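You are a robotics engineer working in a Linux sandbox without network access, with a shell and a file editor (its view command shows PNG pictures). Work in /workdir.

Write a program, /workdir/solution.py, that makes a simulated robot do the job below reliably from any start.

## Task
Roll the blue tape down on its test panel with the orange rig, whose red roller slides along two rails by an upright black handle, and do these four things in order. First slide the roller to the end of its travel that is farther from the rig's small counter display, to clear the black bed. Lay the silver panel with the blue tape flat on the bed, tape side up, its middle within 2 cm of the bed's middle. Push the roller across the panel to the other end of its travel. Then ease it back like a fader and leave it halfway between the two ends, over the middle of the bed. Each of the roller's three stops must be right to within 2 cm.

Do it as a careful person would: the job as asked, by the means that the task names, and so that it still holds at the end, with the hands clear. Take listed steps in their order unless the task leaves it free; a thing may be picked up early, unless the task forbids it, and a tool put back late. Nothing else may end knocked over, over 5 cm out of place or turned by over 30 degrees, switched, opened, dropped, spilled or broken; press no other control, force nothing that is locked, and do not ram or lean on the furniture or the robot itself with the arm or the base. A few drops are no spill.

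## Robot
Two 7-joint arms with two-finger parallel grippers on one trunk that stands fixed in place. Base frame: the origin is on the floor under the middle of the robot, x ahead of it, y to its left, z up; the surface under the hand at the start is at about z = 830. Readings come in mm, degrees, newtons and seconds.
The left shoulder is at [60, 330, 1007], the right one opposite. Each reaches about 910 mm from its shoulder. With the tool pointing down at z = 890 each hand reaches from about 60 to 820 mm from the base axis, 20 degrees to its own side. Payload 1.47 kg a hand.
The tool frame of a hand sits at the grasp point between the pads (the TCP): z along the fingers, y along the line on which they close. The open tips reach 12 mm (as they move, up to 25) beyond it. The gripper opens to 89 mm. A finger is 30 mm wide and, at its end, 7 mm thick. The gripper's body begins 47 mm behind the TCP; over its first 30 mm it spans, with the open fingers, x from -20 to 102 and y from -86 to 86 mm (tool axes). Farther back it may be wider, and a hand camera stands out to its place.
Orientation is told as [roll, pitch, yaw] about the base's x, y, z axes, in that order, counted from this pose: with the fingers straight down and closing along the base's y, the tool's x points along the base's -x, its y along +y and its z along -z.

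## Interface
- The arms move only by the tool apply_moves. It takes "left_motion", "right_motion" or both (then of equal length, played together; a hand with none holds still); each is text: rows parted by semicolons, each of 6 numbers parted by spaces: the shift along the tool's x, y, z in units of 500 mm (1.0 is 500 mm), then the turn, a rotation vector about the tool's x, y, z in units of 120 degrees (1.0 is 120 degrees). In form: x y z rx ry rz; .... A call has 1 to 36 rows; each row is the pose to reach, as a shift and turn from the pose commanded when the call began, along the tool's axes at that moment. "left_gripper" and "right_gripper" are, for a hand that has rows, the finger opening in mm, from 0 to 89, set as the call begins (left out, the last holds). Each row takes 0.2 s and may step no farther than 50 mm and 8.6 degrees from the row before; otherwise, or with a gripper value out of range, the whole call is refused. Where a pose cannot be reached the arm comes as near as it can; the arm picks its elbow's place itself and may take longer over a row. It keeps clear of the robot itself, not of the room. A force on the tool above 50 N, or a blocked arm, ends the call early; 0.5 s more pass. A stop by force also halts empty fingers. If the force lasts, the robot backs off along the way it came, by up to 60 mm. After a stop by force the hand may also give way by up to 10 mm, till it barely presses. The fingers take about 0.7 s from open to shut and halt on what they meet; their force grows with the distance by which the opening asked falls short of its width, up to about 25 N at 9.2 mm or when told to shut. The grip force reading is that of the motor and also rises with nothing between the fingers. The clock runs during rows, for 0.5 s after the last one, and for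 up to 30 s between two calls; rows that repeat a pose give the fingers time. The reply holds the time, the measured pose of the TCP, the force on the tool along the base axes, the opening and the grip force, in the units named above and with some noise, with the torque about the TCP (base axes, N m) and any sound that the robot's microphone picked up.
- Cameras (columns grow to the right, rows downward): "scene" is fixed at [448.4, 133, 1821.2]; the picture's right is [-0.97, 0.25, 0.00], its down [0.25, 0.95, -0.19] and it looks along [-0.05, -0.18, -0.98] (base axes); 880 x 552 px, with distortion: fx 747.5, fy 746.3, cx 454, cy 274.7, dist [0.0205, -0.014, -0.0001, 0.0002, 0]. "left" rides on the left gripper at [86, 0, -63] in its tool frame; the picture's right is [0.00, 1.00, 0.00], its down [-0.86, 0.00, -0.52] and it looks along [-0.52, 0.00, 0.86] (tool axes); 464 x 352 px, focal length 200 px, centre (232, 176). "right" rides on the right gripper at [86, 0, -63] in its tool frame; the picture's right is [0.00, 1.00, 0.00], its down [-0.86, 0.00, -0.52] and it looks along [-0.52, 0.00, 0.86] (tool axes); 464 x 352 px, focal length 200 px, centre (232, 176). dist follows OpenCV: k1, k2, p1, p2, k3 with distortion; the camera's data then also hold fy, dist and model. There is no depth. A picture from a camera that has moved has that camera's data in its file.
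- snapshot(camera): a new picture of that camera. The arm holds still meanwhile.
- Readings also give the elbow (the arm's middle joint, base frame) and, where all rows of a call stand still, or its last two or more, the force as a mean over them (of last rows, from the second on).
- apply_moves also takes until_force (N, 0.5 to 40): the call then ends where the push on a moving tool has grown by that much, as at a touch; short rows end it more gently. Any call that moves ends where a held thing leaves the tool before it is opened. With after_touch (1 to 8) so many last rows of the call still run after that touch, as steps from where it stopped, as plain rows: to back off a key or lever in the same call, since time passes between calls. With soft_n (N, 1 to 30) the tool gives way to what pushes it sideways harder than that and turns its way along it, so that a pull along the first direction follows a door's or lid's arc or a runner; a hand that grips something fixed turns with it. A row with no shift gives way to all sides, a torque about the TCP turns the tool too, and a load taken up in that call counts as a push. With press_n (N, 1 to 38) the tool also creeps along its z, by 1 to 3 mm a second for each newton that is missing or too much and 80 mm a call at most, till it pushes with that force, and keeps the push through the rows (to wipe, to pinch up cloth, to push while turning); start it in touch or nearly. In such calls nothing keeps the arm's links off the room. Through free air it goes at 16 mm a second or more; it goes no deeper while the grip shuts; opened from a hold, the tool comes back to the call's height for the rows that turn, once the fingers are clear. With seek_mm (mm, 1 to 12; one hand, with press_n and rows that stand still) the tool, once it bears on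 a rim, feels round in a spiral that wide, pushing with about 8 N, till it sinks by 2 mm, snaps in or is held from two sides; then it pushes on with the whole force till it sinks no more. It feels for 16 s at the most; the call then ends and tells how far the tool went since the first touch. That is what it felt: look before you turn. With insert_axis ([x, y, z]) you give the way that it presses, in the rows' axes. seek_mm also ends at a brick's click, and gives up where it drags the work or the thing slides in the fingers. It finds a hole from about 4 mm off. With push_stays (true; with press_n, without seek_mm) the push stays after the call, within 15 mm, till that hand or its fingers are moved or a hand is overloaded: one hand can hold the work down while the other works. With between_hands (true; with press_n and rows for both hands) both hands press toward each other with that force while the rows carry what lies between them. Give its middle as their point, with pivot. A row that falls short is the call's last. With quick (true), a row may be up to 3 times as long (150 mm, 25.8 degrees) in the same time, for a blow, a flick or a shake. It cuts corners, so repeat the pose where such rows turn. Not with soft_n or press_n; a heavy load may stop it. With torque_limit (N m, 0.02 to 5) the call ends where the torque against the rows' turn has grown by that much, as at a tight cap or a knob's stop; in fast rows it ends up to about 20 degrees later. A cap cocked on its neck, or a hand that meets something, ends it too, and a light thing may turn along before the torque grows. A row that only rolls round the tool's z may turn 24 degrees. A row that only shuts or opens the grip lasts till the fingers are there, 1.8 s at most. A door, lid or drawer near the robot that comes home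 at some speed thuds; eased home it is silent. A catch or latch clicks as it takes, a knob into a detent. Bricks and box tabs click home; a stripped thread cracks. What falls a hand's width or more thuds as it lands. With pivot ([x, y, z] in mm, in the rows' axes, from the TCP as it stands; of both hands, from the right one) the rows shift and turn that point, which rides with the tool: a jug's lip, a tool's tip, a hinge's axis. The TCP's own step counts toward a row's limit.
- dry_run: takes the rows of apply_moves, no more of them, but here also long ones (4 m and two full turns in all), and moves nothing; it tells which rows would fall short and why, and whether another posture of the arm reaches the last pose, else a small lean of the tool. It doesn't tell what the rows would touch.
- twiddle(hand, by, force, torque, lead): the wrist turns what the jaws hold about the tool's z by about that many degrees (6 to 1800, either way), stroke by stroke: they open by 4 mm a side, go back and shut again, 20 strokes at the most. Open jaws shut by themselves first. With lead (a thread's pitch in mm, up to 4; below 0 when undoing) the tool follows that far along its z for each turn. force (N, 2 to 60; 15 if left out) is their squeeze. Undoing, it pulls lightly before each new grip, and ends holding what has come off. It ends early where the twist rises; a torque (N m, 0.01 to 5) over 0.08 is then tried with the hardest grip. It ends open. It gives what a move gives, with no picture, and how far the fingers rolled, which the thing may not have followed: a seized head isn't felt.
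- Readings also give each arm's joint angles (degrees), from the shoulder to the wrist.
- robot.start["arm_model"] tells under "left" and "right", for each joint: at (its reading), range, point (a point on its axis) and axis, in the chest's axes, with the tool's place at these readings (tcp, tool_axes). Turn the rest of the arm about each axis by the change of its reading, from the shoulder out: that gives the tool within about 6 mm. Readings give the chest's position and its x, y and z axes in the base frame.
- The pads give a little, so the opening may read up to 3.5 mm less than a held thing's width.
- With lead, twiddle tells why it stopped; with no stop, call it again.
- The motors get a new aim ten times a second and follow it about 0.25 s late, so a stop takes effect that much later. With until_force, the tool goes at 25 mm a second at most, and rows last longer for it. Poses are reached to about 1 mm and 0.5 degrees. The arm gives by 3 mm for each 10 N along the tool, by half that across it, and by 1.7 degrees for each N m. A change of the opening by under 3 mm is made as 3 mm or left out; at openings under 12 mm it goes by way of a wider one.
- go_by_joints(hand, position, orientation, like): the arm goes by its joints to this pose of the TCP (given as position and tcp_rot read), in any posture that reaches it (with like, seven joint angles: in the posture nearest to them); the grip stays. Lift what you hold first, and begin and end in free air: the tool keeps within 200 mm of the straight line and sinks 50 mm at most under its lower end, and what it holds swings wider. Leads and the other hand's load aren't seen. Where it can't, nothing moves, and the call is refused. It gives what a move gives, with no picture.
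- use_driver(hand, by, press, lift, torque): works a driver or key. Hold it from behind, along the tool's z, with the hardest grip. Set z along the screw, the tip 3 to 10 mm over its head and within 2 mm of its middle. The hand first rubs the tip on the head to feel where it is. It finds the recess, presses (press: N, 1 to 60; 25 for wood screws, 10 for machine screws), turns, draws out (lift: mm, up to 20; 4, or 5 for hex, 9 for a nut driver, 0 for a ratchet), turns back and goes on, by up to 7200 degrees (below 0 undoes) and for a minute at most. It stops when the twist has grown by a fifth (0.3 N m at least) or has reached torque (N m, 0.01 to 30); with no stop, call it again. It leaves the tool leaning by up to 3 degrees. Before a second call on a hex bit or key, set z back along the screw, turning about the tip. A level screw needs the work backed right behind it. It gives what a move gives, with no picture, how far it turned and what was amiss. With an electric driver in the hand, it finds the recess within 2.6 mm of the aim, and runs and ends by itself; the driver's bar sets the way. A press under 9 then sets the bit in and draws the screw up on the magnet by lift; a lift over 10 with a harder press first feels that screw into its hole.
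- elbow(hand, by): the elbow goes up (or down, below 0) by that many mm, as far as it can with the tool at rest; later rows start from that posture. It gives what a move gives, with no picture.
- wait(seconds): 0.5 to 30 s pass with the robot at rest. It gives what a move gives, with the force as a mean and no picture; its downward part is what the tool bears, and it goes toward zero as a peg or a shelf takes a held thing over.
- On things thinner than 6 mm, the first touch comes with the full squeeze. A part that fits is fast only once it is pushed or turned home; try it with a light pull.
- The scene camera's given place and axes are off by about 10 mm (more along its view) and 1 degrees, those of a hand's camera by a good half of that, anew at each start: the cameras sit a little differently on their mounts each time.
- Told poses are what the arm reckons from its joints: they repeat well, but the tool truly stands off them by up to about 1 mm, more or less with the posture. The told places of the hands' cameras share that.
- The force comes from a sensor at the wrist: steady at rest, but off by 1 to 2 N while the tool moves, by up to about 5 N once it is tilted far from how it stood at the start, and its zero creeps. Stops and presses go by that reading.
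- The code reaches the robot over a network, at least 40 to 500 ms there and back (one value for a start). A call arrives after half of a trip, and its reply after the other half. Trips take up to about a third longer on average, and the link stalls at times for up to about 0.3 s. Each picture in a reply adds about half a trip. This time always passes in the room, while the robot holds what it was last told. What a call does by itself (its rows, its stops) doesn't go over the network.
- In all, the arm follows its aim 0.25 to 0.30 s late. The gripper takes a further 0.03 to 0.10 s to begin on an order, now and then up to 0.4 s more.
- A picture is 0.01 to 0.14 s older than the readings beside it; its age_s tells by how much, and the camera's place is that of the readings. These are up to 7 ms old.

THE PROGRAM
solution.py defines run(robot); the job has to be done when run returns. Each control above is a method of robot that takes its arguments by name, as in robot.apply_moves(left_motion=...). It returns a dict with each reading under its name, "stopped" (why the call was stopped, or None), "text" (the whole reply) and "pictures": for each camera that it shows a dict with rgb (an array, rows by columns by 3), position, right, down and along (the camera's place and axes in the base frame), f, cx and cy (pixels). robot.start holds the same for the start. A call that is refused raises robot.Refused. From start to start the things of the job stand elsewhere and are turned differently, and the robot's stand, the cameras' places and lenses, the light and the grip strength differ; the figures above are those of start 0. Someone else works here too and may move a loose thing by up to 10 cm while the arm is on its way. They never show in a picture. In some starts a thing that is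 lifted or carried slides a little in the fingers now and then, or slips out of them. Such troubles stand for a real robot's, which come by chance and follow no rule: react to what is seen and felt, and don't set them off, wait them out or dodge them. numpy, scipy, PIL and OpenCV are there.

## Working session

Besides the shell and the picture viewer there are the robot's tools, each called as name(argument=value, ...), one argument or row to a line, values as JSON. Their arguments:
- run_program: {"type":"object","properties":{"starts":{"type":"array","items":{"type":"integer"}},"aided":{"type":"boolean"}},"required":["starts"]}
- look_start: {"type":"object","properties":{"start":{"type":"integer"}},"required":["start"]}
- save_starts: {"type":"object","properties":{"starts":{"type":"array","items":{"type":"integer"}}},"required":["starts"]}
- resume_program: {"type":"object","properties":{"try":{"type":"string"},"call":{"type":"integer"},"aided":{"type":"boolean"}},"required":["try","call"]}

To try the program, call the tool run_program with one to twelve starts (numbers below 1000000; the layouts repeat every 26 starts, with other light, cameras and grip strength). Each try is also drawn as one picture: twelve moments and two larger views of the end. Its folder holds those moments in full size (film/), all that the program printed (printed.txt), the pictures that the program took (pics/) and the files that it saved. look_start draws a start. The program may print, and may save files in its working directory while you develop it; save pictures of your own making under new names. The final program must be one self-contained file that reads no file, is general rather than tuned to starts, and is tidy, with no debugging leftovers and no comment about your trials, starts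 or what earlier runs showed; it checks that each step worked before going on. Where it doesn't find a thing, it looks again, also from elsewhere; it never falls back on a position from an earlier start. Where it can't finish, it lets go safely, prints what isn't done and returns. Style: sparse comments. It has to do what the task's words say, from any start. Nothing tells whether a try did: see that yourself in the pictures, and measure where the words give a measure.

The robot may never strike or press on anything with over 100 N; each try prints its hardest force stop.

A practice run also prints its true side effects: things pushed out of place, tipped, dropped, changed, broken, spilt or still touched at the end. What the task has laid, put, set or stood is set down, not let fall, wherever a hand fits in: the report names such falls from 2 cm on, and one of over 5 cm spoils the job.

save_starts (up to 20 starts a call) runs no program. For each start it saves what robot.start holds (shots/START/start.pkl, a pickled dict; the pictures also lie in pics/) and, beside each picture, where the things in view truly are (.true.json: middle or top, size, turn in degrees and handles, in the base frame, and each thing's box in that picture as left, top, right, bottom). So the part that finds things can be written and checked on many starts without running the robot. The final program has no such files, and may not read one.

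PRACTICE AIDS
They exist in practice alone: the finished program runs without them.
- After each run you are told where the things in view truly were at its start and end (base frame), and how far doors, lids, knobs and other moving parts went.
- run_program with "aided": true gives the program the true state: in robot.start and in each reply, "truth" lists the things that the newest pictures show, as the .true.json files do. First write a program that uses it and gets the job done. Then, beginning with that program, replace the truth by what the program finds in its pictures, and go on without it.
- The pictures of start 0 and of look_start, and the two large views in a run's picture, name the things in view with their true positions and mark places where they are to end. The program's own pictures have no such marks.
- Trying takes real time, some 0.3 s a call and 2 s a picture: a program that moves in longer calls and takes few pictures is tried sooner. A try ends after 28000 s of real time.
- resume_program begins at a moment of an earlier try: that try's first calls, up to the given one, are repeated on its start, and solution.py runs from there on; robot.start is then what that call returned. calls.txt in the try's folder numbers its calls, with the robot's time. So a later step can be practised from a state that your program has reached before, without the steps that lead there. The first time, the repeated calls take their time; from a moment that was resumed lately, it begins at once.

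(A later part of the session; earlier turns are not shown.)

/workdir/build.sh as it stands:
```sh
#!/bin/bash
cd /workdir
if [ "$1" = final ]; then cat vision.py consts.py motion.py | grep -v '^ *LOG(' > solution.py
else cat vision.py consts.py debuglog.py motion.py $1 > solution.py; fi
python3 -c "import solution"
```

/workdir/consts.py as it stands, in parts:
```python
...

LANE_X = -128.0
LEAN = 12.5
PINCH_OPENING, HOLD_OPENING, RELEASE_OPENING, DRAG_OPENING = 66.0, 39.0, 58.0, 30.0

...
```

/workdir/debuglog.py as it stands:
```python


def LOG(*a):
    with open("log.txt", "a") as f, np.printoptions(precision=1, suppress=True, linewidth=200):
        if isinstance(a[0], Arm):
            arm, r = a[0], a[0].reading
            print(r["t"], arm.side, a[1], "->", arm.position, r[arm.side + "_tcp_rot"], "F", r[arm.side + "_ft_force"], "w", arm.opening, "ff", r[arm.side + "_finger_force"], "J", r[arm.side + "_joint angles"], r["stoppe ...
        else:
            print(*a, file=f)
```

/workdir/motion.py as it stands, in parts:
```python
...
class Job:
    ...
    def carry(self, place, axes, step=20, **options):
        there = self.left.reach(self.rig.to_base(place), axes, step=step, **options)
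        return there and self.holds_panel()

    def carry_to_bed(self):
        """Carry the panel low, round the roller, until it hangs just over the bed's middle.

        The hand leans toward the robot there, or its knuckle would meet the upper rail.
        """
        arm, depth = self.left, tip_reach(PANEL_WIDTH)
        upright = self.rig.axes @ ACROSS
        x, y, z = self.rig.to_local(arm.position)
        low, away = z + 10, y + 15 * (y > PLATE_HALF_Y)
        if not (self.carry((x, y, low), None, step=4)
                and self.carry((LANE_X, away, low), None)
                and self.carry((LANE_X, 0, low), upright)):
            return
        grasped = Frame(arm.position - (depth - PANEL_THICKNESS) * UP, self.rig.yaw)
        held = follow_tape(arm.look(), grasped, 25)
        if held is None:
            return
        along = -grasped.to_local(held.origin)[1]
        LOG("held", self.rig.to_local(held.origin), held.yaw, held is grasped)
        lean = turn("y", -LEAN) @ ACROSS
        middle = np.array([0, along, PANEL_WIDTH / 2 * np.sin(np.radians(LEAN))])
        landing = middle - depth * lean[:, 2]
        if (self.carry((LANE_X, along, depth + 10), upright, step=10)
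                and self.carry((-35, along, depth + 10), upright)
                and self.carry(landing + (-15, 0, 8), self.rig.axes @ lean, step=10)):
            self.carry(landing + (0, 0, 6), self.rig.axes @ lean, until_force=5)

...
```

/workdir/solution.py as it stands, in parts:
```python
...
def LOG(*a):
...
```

run_program(
  starts=[394,355,338,347],
  aided=true,
)

```text
start 394: the program ran to its end; ended at 658 s after 354 calls; force stops 0; side effects: none; picture: runs/019_start394/film.png
truly, at the start (base frame, mm): roll-down rig handle middle [693.0, -180.0, 947.0], slid to 170.0 (shut 0.0, open 240.0); taped test panel middle [610.0, 212.0, 831.0], turned -89.0 degrees; roll-down rig bed top [630.0, -130.0, 855.0], turned -90.0 degrees; roll-down rig fork middle [630.0, -180.0, 937.0], slid to -0.0 (shut 0.0, open 12.0); roll-down rig roller middle [630.0, -180.0, 897.0], turned to -0.0 degrees (shut 0.0, open 360.0)
truly, at the end (base frame, mm): roll-down rig handle middle [693.0, -10.0, 947.0], slid to -0.0 (shut 0.0, open 240.0); taped test panel middle [630.0, -131.0, 856.0], turned -91.0 degrees; roll-down rig bed top [630.0, -130.0, 855.0], turned -90.0 degrees
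truly, parts that move: roll-down rig handle slides from 0 (shut) to 240 (open) mm: 170 at the start, -0 to 170 on the way, -0 at the end; roll-down rig fork slides from 0 (shut) to 12 (open) mm: -0 at the start, -0 to -0 on the way, -0 at the end; roll-down rig roller turns from 0 (shut) to 360 (open) degrees: -0 at the start, -0 to -0 on the way, -0 at the end; bench vice jaw slides from 0 (shut) to 80 (open) mm: 0 at the start, 0 to 0 on the way, 0 at the end; bench vice screw bar turns from 0 (shut) to 200 (open) degrees: 0 at the start, 0 to 0 on the way, 0 at the end; second goods-in bench drawer slides from 0 (shut) to 360 (open) mm: 0 at the start, 0 to 0 on the way, 0 at the end; first goods-in bench drawer slides from 0 (shut) to 360 (open) mm: 0 at the start, 0 to 0 on the way, 0 at the end

start 355: the program ran to its end; ended at 641 s after 343 calls; force stops 0; side effects: none; picture: runs/019_start355/film.png
truly, at the start (base frame, mm): roll-down rig handle middle [643.0, -230.0, 947.0], slid to 170.0 (shut 0.0, open 240.0); taped test panel middle [492.0, 150.0, 831.0], turned -89.0 degrees; roll-down rig bed top [580.0, -180.0, 855.0], turned -90.0 degrees; roll-down rig fork middle [580.0, -230.0, 937.0], slid to -0.0 (shut 0.0, open 12.0); roll-down rig roller middle [580.0, -230.0, 897.0], turned to -0.0 degrees (shut 0.0, open 360.0)
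truly, at the end (base frame, mm): roll-down rig handle middle [643.0, -60.0, 947.0], slid to -0.0 (shut 0.0, open 240.0); taped test panel middle [580.0, -180.0, 856.0], turned -90.0 degrees; roll-down rig bed top [580.0, -180.0, 855.0], turned -90.0 degrees
truly, parts that move: roll-down rig handle slides from 0 (shut) to 240 (open) mm: 170 at the start, -0 to 171.1 on the way, -0 at the end; roll-down rig fork slides from 0 (shut) to 12 (open) mm: -0 at the start, -0 to -0 on the way, -0 at the end; roll-down rig roller turns from 0 (shut) to 360 (open) degrees: -0 at the start, -0 to -0 on the way, -0 at the end; bench vice jaw slides from 0 (shut) to 80 (open) mm: 0 at the start, 0 to 0 on the way, 0 at the end; bench vice screw bar turns from 0 (shut) to 200 (open) degrees: 0 at the start, 0 to 0 on the way, 0 at the end; second goods-in bench drawer slides from 0 (shut) to 360 (open) mm: 0 at the start, 0 to 0 on the way, 0 at the end

start 338: the program ran to its end; ended at 717 s after 387 calls; force stops 0; side effects: none; picture: runs/019_start338/film.png
truly, at the start (base frame, mm): roll-down rig handle middle [593.0, -180.0, 947.0], slid to 170.0 (shut 0.0, open 240.0); taped test panel middle [434.0, 169.0, 831.0], turned -89.0 degrees; roll-down rig bed top [530.0, -130.0, 855.0], turned -90.0 degrees; roll-down rig fork middle [530.0, -180.0, 937.0], slid to -0.0 (shut 0.0, open 12.0); roll-down rig roller middle [530.0, -180.0, 897.0], turned to -0.0 degrees (shut 0.0, open 360.0)
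truly, at the end (base frame, mm): roll-down rig handle middle [593.0, -10.0, 947.0], slid to 0.0 (shut 0.0, open 240.0); taped test panel middle [529.0, -131.0, 856.0], turned -90.0 degrees; roll-down rig bed top [530.0, -130.0, 855.0], turned -90.0 degrees; roll-down rig fork middle [530.0, -10.0, 937.0], slid to -0.0 (shut 0.0, open 12.0); taped test panel middle [543.0, 500.0, 831.0], turned -90.0 degrees
truly, parts that move: roll-down rig handle slides from 0 (shut) to 240 (open) mm: 170 at the start, -0 to 171.4 on the way, 0 at the end; roll-down rig fork slides from 0 (shut) to 12 (open) mm: -0 at the start, -0 to -0 on the way, -0 at the end; roll-down rig roller turns from 0 (shut) to 360 (open) degrees: -0 at the start, -0 to -0 on the way, -0 at the end; bench vice jaw slides from 0 (shut) to 80 (open) mm: 0 at the start, 0 to 0 on the way, 0 at the end; second goods-in bench drawer slides from 0 (shut) to 360 (open) mm: 0 at the start, 0 to 0 on the way, 0 at the end; first goods-in bench drawer slides from 0 (shut) to 360 (open) mm: 0 at the start, 0 to 0 on the way, 0 at the end

start 347: the program ran to its end; ended at 714 s after 376 calls; force stops 0; side effects: none; picture: runs/019_start347/film.png
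truly, at the start (base frame, mm): roll-down rig handle middle [643.0, -130.0, 947.0], slid to 170.0 (shut 0.0, open 240.0); taped test panel middle [520.0, 224.0, 831.0], turned -89.0 degrees; roll-down rig bed top [580.0, -80.0, 855.0], turned -90.0 degrees; roll-down rig fork middle [580.0, -130.0, 937.0], slid to -0.0 (shut 0.0, open 12.0); roll-down rig roller middle [580.0, -130.0, 897.0], turned to -0.0 degrees (shut 0.0, open 360.0)
truly, at the end (base frame, mm): roll-down rig handle middle [643.0, 40.0, 947.0], slid to -0.0 (shut 0.0, open 240.0); taped test panel middle [580.0, -80.0, 856.0], turned -90.0 degrees; roll-down rig bed top [580.0, -80.0, 855.0], turned -90.0 degrees; roll-down rig fork middle [580.0, 40.0, 937.0], slid to -0.0 (shut 0.0, open 12.0); roll-down rig roller middle [580.0, 40.0, 897.0], turned to -0.0 degrees (shut 0.0, open 360.0)
truly, parts that move: roll-down rig handle slides from 0 (shut) to 240 (open) mm: 170 at the start, -0 to 170.8 on the way, -0 at the end; roll-down rig fork slides from 0 (shut) to 12 (open) mm: -0 at the start, -0 to -0 on the way, -0 at the end; roll-down rig roller turns from 0 (shut) to 360 (open) degrees: -0 at the start, -0 to -0 on the way, -0 at the end; second goods-in bench drawer slides from 0 (shut) to 360 (open) mm: 0 at the start, 0 to 0 on the way, 0 at the end; first goods-in bench drawer slides from 0 (shut) to 360 (open) mm: 0 at the start, 0 to 0 on the way, 0 at the end
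```

```bash
cd /workdir && python3 - <<'EOF'
import glob,re
for d in sorted(glob.glob('runs/019_*')):
    L=open(d+'/log.txt').read().split('\n')
    print(d, 'slips', sum('held thing left' in l for l in L))
    held=None
    for i,l in enumerate(L):
        if l.startswith('HELD'): held=L[i+1][6:60]
        if l.startswith('DROPPED'):
            t=next(m for m in L[i:] if m.startswith('truth'))
            print('  ',[round(float(v),1) for v in l.split()[1:]], held[:42], '->', t[6:48])
EOF
grep -h "held \[" runs/01[45]_*/log.txt -B1 | grep truth | sed -E 's/.*, ([0-9.]+)\], (-?[0-9.]+), ([0-9]+)\)\]/\1 \3/' | sort | uniq -c
```

```text
runs/019_start338 slips 0
   [-56.4, 3.7, -2.1] [([473.0, -127.0, 861.0], -92.0, 0)] -> [([444.0, -125.0, 831.0], -90.0, 0)]
   [-53.4, -2.2, -0.8] [([476.0, -133.0, 861.0], -91.0, 0)] -> [([443.0, -132.0, 831.0], -89.0, 0)]
   [-52.4, -6.4, -0.3] [([476.0, -137.0, 861.0], -91.0, 0)] -> [([451.0, -136.0, 843.0], -90.0, 29)]
   [-59.3, -1.8, -0.4] [([470.0, -131.0, 862.0], -91.0, 0)] -> [([442.0, -131.0, 831.0], -88.0, 0)]
   [-61.6, -1.9, 1.5] [([468.0, -132.0, 860.0], -89.0, 0)] -> [([447.0, -134.0, 842.0], -90.0, 26)]
   [-59.6, 3.0, -1.9] [([469.0, -126.0, 861.0], -92.0, 0)] -> [([452.0, -122.0, 844.0], -90.0, 30)]
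   [-60.1, 4.3, 0.3] [([469.0, -125.0, 861.0], -90.0, 0)] -> [([449.0, -125.0, 843.0], -90.0, 28)]
   [-55.2, -4.6, 0.1] [([474.0, -134.0, 860.0], -90.0, 0)] -> [([441.0, -132.0, 831.0], -90.0, 0)]
   [-57.5, 1.6, -1.7] [([472.0, -128.0, 861.0], -92.0, 1)] -> [([453.0, -126.0, 844.0], -90.0, 30)]
runs/019_start347 slips 0
   [-60.6, 2.2, 2.6] [([518.0, -78.0, 861.0], -87.0, 0)] -> [([497.0, -80.0, 842.0], -90.0, 26)]
   [-56.8, -1.3, -0.7] [([523.0, -81.0, 861.0], -91.0, 0)] -> [([501.0, -81.0, 843.0], -90.0, 28)]
   [-63.3, -5.7, -1.8] [([516.0, -85.0, 862.0], -92.0, 0)] -> [([499.0, -82.0, 843.0], -90.0, 27)]
   [-54.1, 1.5, 2.7] [([526.0, -80.0, 861.0], -87.0, 0)] -> [([488.0, -79.0, 831.0], -89.0, 0)]
   [-64.9, -6.6, -1.0] [([515.0, -87.0, 862.0], -91.0, 0)] -> [([498.0, -85.0, 843.0], -90.0, 27)]
   [-57.8, 3.4, 0.4] [([522.0, -75.0, 862.0], -90.0, 0)] -> [([487.0, -77.0, 831.0], -92.0, 0)]
   [-61.4, 0.7, 2.3] [([519.0, -78.0, 862.0], -88.0, 0)] -> [([500.0, -80.0, 843.0], -90.0, 28)]
   [-61.3, -1.3, 2.8] [([519.0, -79.0, 861.0], -87.0, 0)] -> [([493.0, -81.0, 831.0], -90.0, 0)]
   [-59.0, -4.0, 0.6] [([521.0, -83.0, 861.0], -89.0, 0)] -> [([498.0, -83.0, 843.0], -90.0, 27)]
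runs/019_start355 slips 0
   [-59.7, -1.4, -2.0] [([519.0, -182.0, 860.0], -92.0, 1)] -> [([501.0, -178.0, 843.0], -90.0, 29)]
   [-61.8, 5.3, 0.7] [([518.0, -174.0, 862.0], -89.0, 0)] -> [([491.0, -175.0, 831.0], -92.0, 0)]
   [-57.7, -5.0, 1.7] [([521.0, -184.0, 861.0], -88.0, 0)] -> [([494.0, -189.0, 831.0], -90.0, 0)]
   [-62.5, -2.3, -1.5] [([517.0, -182.0, 861.0], -92.0, 0)] -> [([494.0, -180.0, 831.0], -90.0, 0)]
   [-54.7, 2.5, -1.3] [([523.0, -177.0, 861.0], -91.0, 0)] -> [([500.0, -176.0, 843.0], -90.0, 28)]
   [-64.0, -2.7, -2.7] [([515.0, -182.0, 862.0], -92.0, 0)] -> [([493.0, -181.0, 831.0], -90.0, 0)]
   [-63.4, 3.8, 2.6] [([516.0, -174.0, 861.0], -87.0, 0)] -> [([501.0, -177.0, 843.0], -90.0, 29)]
   [-52.3, -4.3, -1.5] [([527.0, -183.0, 862.0], -91.0, 0)] -> [([482.0, -179.0, 831.0], -96.0, 0)]
   [-62.6, 5.4, 2.0] [([516.0, -174.0, 862.0], -88.0, 0)] -> [([502.0, -177.0, 844.0], -90.0, 30)]
runs/019_start394 slips 0
   [-64.8, 0.1, -1.9] [([564.0, -130.0, 861.0], -93.0, 0)] -> [([544.0, -127.0, 831.0], -91.0, 0)]
   [-56.4, 6.5, 1.6] [([574.0, -121.0, 861.0], -89.0, 0)] -> [([540.0, -123.0, 831.0], -90.0, 0)]
   [-54.9, -4.1, 1.5] [([575.0, -133.0, 861.0], -89.0, 0)] -> [([541.0, -135.0, 831.0], -91.0, 0)]
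   [-56.2, 0.3, 1.8] [([573.0, -127.0, 861.0], -89.0, 0)] -> [([551.0, -130.0, 843.0], -90.0, 29)]
   [-57.6, 7.9, 3.0] [([573.0, -120.0, 862.0], -87.0, 0)] -> [([551.0, -122.0, 843.0], -90.0, 28)]
   [-62.9, -2.1, 1.9] [([567.0, -131.0, 862.0], -88.0, 0)] -> [([551.0, -132.0, 843.0], -90.0, 29)]
   [-52.4, 1.7, 0.9] [([577.0, -126.0, 862.0], -90.0, 0)] -> [([543.0, -127.0, 831.0], -89.0, 0)]
   [-56.1, 5.7, 1.7] [([573.0, -123.0, 860.0], -89.0, 0)] -> [([548.0, -126.0, 843.0], -90.0, 27)]
   [-58.7, -0.6, -0.0] [([571.0, -130.0, 862.0], -90.0, 0)] -> [([543.0, -127.0, 831.0], -90.0, 0)]
      2 840.0 0
     12 841.0 0
      1 841.0 1
     10 842.0 0
      1 842.0 1
      2 843.0 0
```

```bash
cd /workdir && python3 - <<'EOF'
s=open('motion.py').read()
old='''        if (self.carry((LANE_X, along, depth + 10), upright, step=10)
                and self.carry((-35, along, depth + 10), upright)
'''
new='''        if (self.carry((LANE_X, along, depth + EDGE_CLEARANCE), upright, step=10)
                and self.carry((-35, along, depth + EDGE_CLEARANCE), upright)
'''
assert old in s
s=s.replace(old,new)
open('motion.py','w').write(s)
c=open('consts.py').read()
c=c.replace('''LANE_X = -128.0
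''','''LANE_X = -128.0
EDGE_CLEARANCE = 5.0
''')
open('consts.py','w').write(c)
EOF
./build.sh; python3 -c "
print([(s,s%26) for s in (2008,2006)])"
```

```text
[(2008, 6), (2006, 4)]
```

run_program(
  starts=[2008,230,246,381,363,420],
  aided=true,
)

```text
start 2008: the program ran to its end; ended at 149 s after 81 calls; force stops 0; side effects: none; picture: runs/020_start2008/film.png
truly, at the start (base frame, mm): roll-down rig handle middle [593.0, -180.0, 947.0], slid to 170.0 (shut 0.0, open 240.0); taped test panel middle [445.0, 133.0, 831.0], turned -90.0 degrees; roll-down rig bed top [530.0, -130.0, 855.0], turned -90.0 degrees; roll-down rig fork middle [530.0, -180.0, 937.0], slid to -0.0 (shut 0.0, open 12.0); roll-down rig roller middle [530.0, -180.0, 897.0], turned to -0.0 degrees (shut 0.0, open 360.0)
truly, at the end (base frame, mm): roll-down rig handle middle [593.0, -129.0, 947.0], slid to 118.8 (shut 0.0, open 240.0); taped test panel middle [529.0, -130.0, 856.0], turned -89.0 degrees; roll-down rig bed top [530.0, -130.0, 855.0], turned -90.0 degrees; roll-down rig fork middle [530.0, -129.0, 938.0], slid to 1.0 (shut 0.0, open 12.0); roll-down rig roller middle [530.0, -129.0, 898.0], turned to 108.0 degrees (shut 0.0, open 360.0)
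truly, parts that move: roll-down rig handle slides from 0 (shut) to 240 (open) mm: 170 at the start, -0 to 240 on the way, 118.8 at the end; roll-down rig fork slides from 0 (shut) to 12 (open) mm: -0 at the start, -0 to 1 on the way, 1 at the end; roll-down rig roller turns from 0 (shut) to 360 (open) degrees: -0 at the start, -0 to 211.8 on the way, 108 at the end; second goods-in bench drawer slides from 0 (shut) to 360 (open) mm: 0 at the start, 0 to 0 on the way, 0 at the end; first goods-in bench drawer slides from 0 (shut) to 360 (open) mm: 0 at the start, 0 to 0 on the way, 0 at the end

start 230: the program ran to its end; ended at 152 s after 72 calls; force stops 0; side effects: none; picture: runs/020_start230/film.png
truly, at the start (base frame, mm): roll-down rig handle middle [593.0, -130.0, 947.0], slid to 170.0 (shut 0.0, open 240.0); taped test panel middle [502.0, 227.0, 831.0], turned -89.0 degrees; roll-down rig bed top [530.0, -80.0, 855.0], turned -90.0 degrees; roll-down rig fork middle [530.0, -130.0, 937.0], slid to -0.0 (shut 0.0, open 12.0); roll-down rig roller middle [530.0, -130.0, 897.0], turned to -0.0 degrees (shut 0.0, open 360.0)
truly, at the end (base frame, mm): roll-down rig handle middle [593.0, -79.0, 947.0], slid to 119.3 (shut 0.0, open 240.0); taped test panel middle [530.0, -80.0, 856.0], turned -91.0 degrees; roll-down rig bed top [530.0, -80.0, 855.0], turned -90.0 degrees; roll-down rig fork middle [530.0, -79.0, 938.0], slid to 1.0 (shut 0.0, open 12.0)
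truly, parts that move: roll-down rig handle slides from 0 (shut) to 240 (open) mm: 170 at the start, -0 to 240 on the way, 119.3 at the end; roll-down rig fork slides from 0 (shut) to 12 (open) mm: -0 at the start, -0 to 1 on the way, 1 at the end; roll-down rig roller turns from 0 (shut) to 360 (open) degrees: -0 at the start, -0 to 213.3 on the way, 109.7 at the end; second goods-in bench drawer slides from 0 (shut) to 360 (open) mm: 0 at the start, 0 to 0 on the way, 0 at the end; first goods-in bench drawer slides from 0 (shut) to 360 (open) mm: 0 at the start, 0 to 0 on the way, 0 at the end

start 246: the program ran to its end; ended at 153 s after 87 calls; force stops 0; side effects: none; picture: runs/020_start246/film.png
truly, at the start (base frame, mm): roll-down rig handle middle [593.0, -130.0, 947.0], slid to 170.0 (shut 0.0, open 240.0); taped test panel middle [511.0, 228.0, 831.0], turned -89.0 degrees; roll-down rig bed top [530.0, -80.0, 855.0], turned -90.0 degrees; roll-down rig fork middle [530.0, -130.0, 937.0], slid to -0.0 (shut 0.0, open 12.0); roll-down rig roller middle [530.0, -130.0, 897.0], turned to -0.0 degrees (shut 0.0, open 360.0)
truly, at the end (base frame, mm): roll-down rig handle middle [593.0, -78.0, 947.0], slid to 117.8 (shut 0.0, open 240.0); taped test panel middle [531.0, -80.0, 856.0], turned -90.0 degrees; roll-down rig bed top [530.0, -80.0, 855.0], turned -90.0 degrees; roll-down rig fork middle [530.0, -78.0, 938.0], slid to 1.0 (shut 0.0, open 12.0)
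truly, parts that move: roll-down rig handle slides from 0 (shut) to 240 (open) mm: 170 at the start, -0 to 240 on the way, 117.8 at the end; roll-down rig fork slides from 0 (shut) to 12 (open) mm: -0 at the start, -0 to 1 on the way, 1 at the end; roll-down rig roller turns from 0 (shut) to 360 (open) degrees: -0 at the start, -0 to 212.4 on the way, 107.3 at the end; second goods-in bench drawer slides from 0 (shut) to 360 (open) mm: 0 at the start, 0 to 0 on the way, 0 at the end

start 381: the program ran to its end; ended at 137 s after 72 calls; force stops 0; side effects: none; picture: runs/020_start381/film.png
truly, at the start (base frame, mm): roll-down rig handle middle [643.0, -230.0, 947.0], slid to 170.0 (shut 0.0, open 240.0); taped test panel middle [492.0, 150.0, 831.0], turned -89.0 degrees; roll-down rig bed top [580.0, -180.0, 855.0], turned -90.0 degrees; roll-down rig fork middle [580.0, -230.0, 937.0], slid to -0.0 (shut 0.0, open 12.0); roll-down rig roller middle [580.0, -230.0, 897.0], turned to -0.0 degrees (shut 0.0, open 360.0)
truly, at the end (base frame, mm): roll-down rig handle middle [643.0, -180.0, 947.0], slid to 119.5 (shut 0.0, open 240.0); taped test panel middle [581.0, -183.0, 856.0], turned -90.0 degrees; roll-down rig bed top [580.0, -180.0, 855.0], turned -90.0 degrees; bench vice jaw middle [405.0, 580.0, 900.0], slid to 0.0 (shut 0.0, open 80.0); roll-down rig fork middle [580.0, -180.0, 938.0], slid to 1.0 (shut 0.0, open 12.0); bench vice screw bar middle [330.0, 580.0, 876.0], turned to 0.0 degrees (shut 0.0, open 200.0); roll-down rig roller middle [580.0, -180.0, 898.0], turned to 105.4 degrees (shut 0.0, open 360.0)
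truly, parts that move: roll-down rig handle slides from 0 (shut) to 240 (open) mm: 170 at the start, -0 to 240 on the way, 119.5 at the end; roll-down rig fork slides from 0 (shut) to 12 (open) mm: -0 at the start, -0 to 1 on the way, 1 at the end; roll-down rig roller turns from 0 (shut) to 360 (open) degrees: -0 at the start, -0 to 212.7 on the way, 105.4 at the end; bench vice jaw slides from 0 (shut) to 80 (open) mm: 0 at the start, 0 to 0 on the way, 0 at the end; bench vice screw bar turns from 0 (shut) to 200 (open) degrees: 0 at the start, 0 to 0 on the way, 0 at the end; second goods-in bench drawer slides from 0 (shut) to 360 (open) mm: 0 at the start, 0 to 0 on the way, 0 at the end; first goods-in bench drawer slides from 0 (shut) to 360 (open) mm: 0 at the start, 0 to 0 on the way, 0 at the end

start 363: the program ran to its end; ended at 144 s after 72 calls; force stops 0; side effects: none; picture: runs/020_start363/film.png
truly, at the start (base frame, mm): roll-down rig handle middle [643.0, -230.0, 947.0], slid to 170.0 (shut 0.0, open 240.0); taped test panel middle [540.0, 109.0, 831.0], turned -89.0 degrees; roll-down rig bed top [580.0, -180.0, 855.0], turned -90.0 degrees; roll-down rig fork middle [580.0, -230.0, 937.0], slid to -0.0 (shut 0.0, open 12.0); roll-down rig roller middle [580.0, -230.0, 897.0], turned to -0.0 degrees (shut 0.0, open 360.0)
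truly, at the end (base frame, mm): roll-down rig handle middle [643.0, -181.0, 947.0], slid to 121.2 (shut 0.0, open 240.0); taped test panel middle [581.0, -180.0, 856.0], turned -90.0 degrees; roll-down rig bed top [580.0, -180.0, 855.0], turned -90.0 degrees; roll-down rig fork middle [580.0, -181.0, 938.0], slid to 1.0 (shut 0.0, open 12.0); roll-down rig roller middle [580.0, -181.0, 898.0], turned to 113.6 degrees (shut 0.0, open 360.0); taped test panel middle [598.0, 450.0, 831.0], turned -90.0 degrees
truly, parts that move: roll-down rig handle slides from 0 (shut) to 240 (open) mm: 170 at the start, -0 to 240 on the way, 121.2 at the end; roll-down rig fork slides from 0 (shut) to 12 (open) mm: -0 at the start, -0 to 1 on the way, 1 at the end; roll-down rig roller turns from 0 (shut) to 360 (open) degrees: -0 at the start, -0 to 214 on the way, 113.6 at the end; bench vice jaw slides from 0 (shut) to 80 (open) mm: 0 at the start, 0 to 0 on the way, 0 at the end; bench vice screw bar turns from 0 (shut) to 200 (open) degrees: 0 at the start, 0 to 0 on the way, 0 at the end; second goods-in bench drawer slides from 0 (shut) to 360 (open) mm: 0 at the start, 0 to 0 on the way, 0 at the end; first goods-in bench drawer slides from 0 (shut) to 360 (open) mm: 0 at the start, 0 to 0 on the way, 0 at the end

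start 420: the program ran to its end; ended at 141 s after 79 calls; force stops 0; side effects: none; picture: runs/020_start420/film.png
truly, at the start (base frame, mm): roll-down rig handle middle [693.0, -180.0, 947.0], slid to 170.0 (shut 0.0, open 240.0); taped test panel middle [610.0, 212.0, 831.0], turned -89.0 degrees; roll-down rig bed top [630.0, -130.0, 855.0], turned -90.0 degrees; roll-down rig fork middle [630.0, -180.0, 937.0], slid to -0.0 (shut 0.0, open 12.0)
truly, at the end (base frame, mm): roll-down rig handle middle [693.0, -130.0, 947.0], slid to 119.7 (shut 0.0, open 240.0); taped test panel middle [630.0, -128.0, 856.0], turned -90.0 degrees; roll-down rig bed top [630.0, -130.0, 855.0], turned -90.0 degrees; bench vice jaw middle [455.0, 630.0, 900.0], slid to 0.0 (shut 0.0, open 80.0)
truly, parts that move: roll-down rig handle slides from 0 (shut) to 240 (open) mm: 170 at the start, -0 to 240 on the way, 119.7 at the end; roll-down rig fork slides from 0 (shut) to 12 (open) mm: -0 at the start, -0 to 1 on the way, 1 at the end; bench vice jaw slides from 0 (shut) to 80 (open) mm: 0 at the start, 0 to 0 on the way, 0 at the end; bench vice screw bar turns from 0 (shut) to 200 (open) degrees: 0 at the start, 0 to 0 on the way, 0 at the end; roll-down rig roller turns from 0 (shut) to 360 (open) degrees: -0 at the start, -0 to 216.2 on the way, 115.8 at the end; second goods-in bench drawer slides from 0 (shut) to 360 (open) mm: 0 at the start, 0 to 0 on the way, 0 at the end
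```

```bash
cd /workdir && sed -n '/^panel/,$p' runs/020_start2008/log.txt | sed -E 's/ J \[[^]]*\]//' | cut -c1-200 | sed -n '14,48p'; for d in runs/020_*; do echo $d $(grep -c 'held thing left' $d/log.txt); done
```

```text
61.4 left [ 401.8 -128.2  863. ] -> [ 402.9 -129.   863.5] [-0.2, 0.1, 89.9] F [0.4, 0.0, -1.2] w 50.0 ff 27.6 None []
truth [([403.0, -132.0, 842.0], -91.0, 0)]
held [-125.1   -1.2  -11.4] -0.45951080322265625 False
62.5 left [ 401.8 -127.8  882.9] -> [ 402.  -126.6  883.1] [0.3, 0.1, 89.9] F [0.0, 0.2, -1.6] w 50.0 ff 27.6 None []
64.1 left [ 494.8 -128.1  882.9] -> [ 495.1 -128.9  883.7] [-0.3, -0.2, 89.9] F [0.3, 0.1, -1.1] w 50.0 ff 28.1 None []
65.8 left [ 509.8 -128.2  890.8] -> [ 509.5 -128.   891. ] [-12.3, -0.1, 89.5] F [-0.1, 0.2, -0.3] w 39.2 ff 0.1 stopped in row 4 (left hand): the held thing left the tool; the commanded pose is now t
67.4 left None -> [ 509.4 -128.   890.8] [-12.3, -0.1, 89.5] F [0.0, 0.3, 0.1] w 58.0 ff 0.1 None []
68.6 left [ 501.4 -128.   902.8] -> [ 501.7 -128.1  902.9] [-12.3, -0.1, 89.5] F [0.2, 0.3, -0.1] w 58.0 ff 0.1 None []
69.8 left [ 479.8 -127.9  985. ] -> [ 478.5 -128.   984.6] [-12.3, -0.1, 89.4] F [0.3, 0.2, 0.1] w 58.0 ff 0.1 None []
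71.5 left [ 400.3    1.8 1105. ] -> [ 401.4    1.4 1105.4] [-0.3, 15.0, 89.8] F [0.4, 0.0, 0.5] w 88.8 ff 0.1 None []
truth [([514.0, -130.0, 856.0], -89.0, 0)]
panel [-16.8  -0.7   3. ] 1.1265443563461304
74.6 left (360.0, 300.0, 1180.0) -> [ 360.   300.3 1179.9] [-0.3, 0.2, -0.3] F [0.0, -0.1, 0.0] w 88.8 ff 0.0 None []
77.6 right [ 513.3 -147.3 1083.2] -> [ 512.4 -149.2 1083.3] [-0.1, 0.0, 1.1] F [0.0, 0.4, 0.7] w 29.6 ff 0.1 None []
84.9 right [ 513.3 -147.3  933.2] -> [ 513.9 -146.3  933. ] [-0.2, 0.0, 1.1] F [0.5, 0.0, 0.2] w 29.6 ff 0.0 None []
88.4 right [ 513.3 -147.3  853.2] -> [ 513.4 -146.9  883.1] [-0.2, 0.1, 1.1] F [0.2, -0.2, 0.5] w 29.6 ff 0.0 stopped in row 14 (right hand): the force on the tool changed by as much as was asked; the
89.8 right None -> [ 513.7 -146.6  882.9] [0.0, -0.1, 1.1] F [-0.8, -0.2, 7.9] w 29.6 ff 0.2 None []
91.2 right [ 529.7 -146.7  882.9] -> [ 528.9 -146.4  883.1] [0.3, 0.2, 0.1] F [-3.2, -0.2, 8.7] w 29.6 ff 0.9 None []
93.0 right [ 528.9 -146.4 1083.2] -> [ 528.6 -145.7 1078.8] [0.0, 0.2, 0.0] F [0.2, 0.5, 0.0] w 29.6 ff 0.0 None []
94.0 right [ 528.6 -145.7 1110. ] -> [ 528.8 -146.  1110.8] [0.0, 0.2, 0.0] F [0.3, 0.0, 0.2] w 29.6 ff 0.0 None []
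96.2 right (330.0, -380.0, 1180.0) -> [ 329.9 -379.8 1179.3] [0.1, -0.2, -0.2] F [0.1, 0.1, 0.2] w 88.8 ff 0.1 None []
99.4 left [ 400.3    1.8 1105. ] -> [ 401.1    2.2 1104.6] [0.0, 14.8, 90.1] F [0.4, 0.1, 0.1] w 88.8 ff 0.1 None []
truth [([529.0, -130.0, 856.0], -89.0, 0)]
panel [-1.  -0.3  3. ] 0.45010894536972046
102.5 left (360.0, 300.0, 1180.0) -> [ 360.4  299.7 1179.1] [-0.1, 0.2, -0.5] F [0.3, 0.0, -0.2] w 88.8 ff 0.1 None []
104.5 right [ 409.7 -148.3 1105. ] -> [ 408.9 -148.  1104.5] [-0.1, 0.2, -0.3] F [0.5, -0.1, 0.4] w 88.8 ff 0.0 None []
truth [([529.0, -130.0, 856.0], -89.0, 0)]
truth [([529.0, -130.0, 856.0], -89.0, 0)]
the roller 117.5
106.5 right [ 545.2  -11.3 1112.9] -> [ 545.   -11.3 1112.6] [-0.2, -29.9, 0.2] F [0.2, -0.1, 0.0] w 80.0 ff 0.0 None []
110.7 right [ 590.2  -11.5 1035. ] -> [ 590.8  -11.4 1035.4] [0.3, -30.1, -0.5] F [0.5, 0.3, 0.1] w 80.0 ff 0.0 None []
112.9 right None -> [ 590.4  -11.2 1035.5] [0.3, -30.1, -0.5] F [-0.2, 0.7, 0.7] w 28.0 ff 28.1 None []
123.7 right [ 589.2 -271.  1035. ] -> [ 590.1 -250.  1035.9] [0.4, -30.4, -0.2] F [2.8, 2.0, 0.1] w 28.0 ff 27.8 stopped in row 7 (right hand): the force on the tool changed by as much as was asked; t
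125.5 right None -> [ 589.4 -250.7 1035.3] [0.0, -29.8, -0.1] F [0.1, 0.2, 0.2] w 70.4 ff 0.1 None []
127.0 right [ 544.4 -250.5 1113.2] -> [ 543.8 -250.9 1113.4] [0.1, -29.9, -0.2] F [0.7, 0.3, 0.1] w 70.4 ff 0.0 None []
runs/020_start2008 1
runs/020_start230 0
runs/020_start246 1
runs/020_start363 0
runs/020_start381 0
runs/020_start420 0
```

```bash
cd /workdir && ./build.sh final && cp solution.py my/final_v2.py && grep -c "LOG\|truth" solution.py; awk 'length > 100' solution.py; python3 -c "print([(s%26) for s in (3016,3027,3028,3041)])"
```

```text
0
[0, 11, 12, 25]
```

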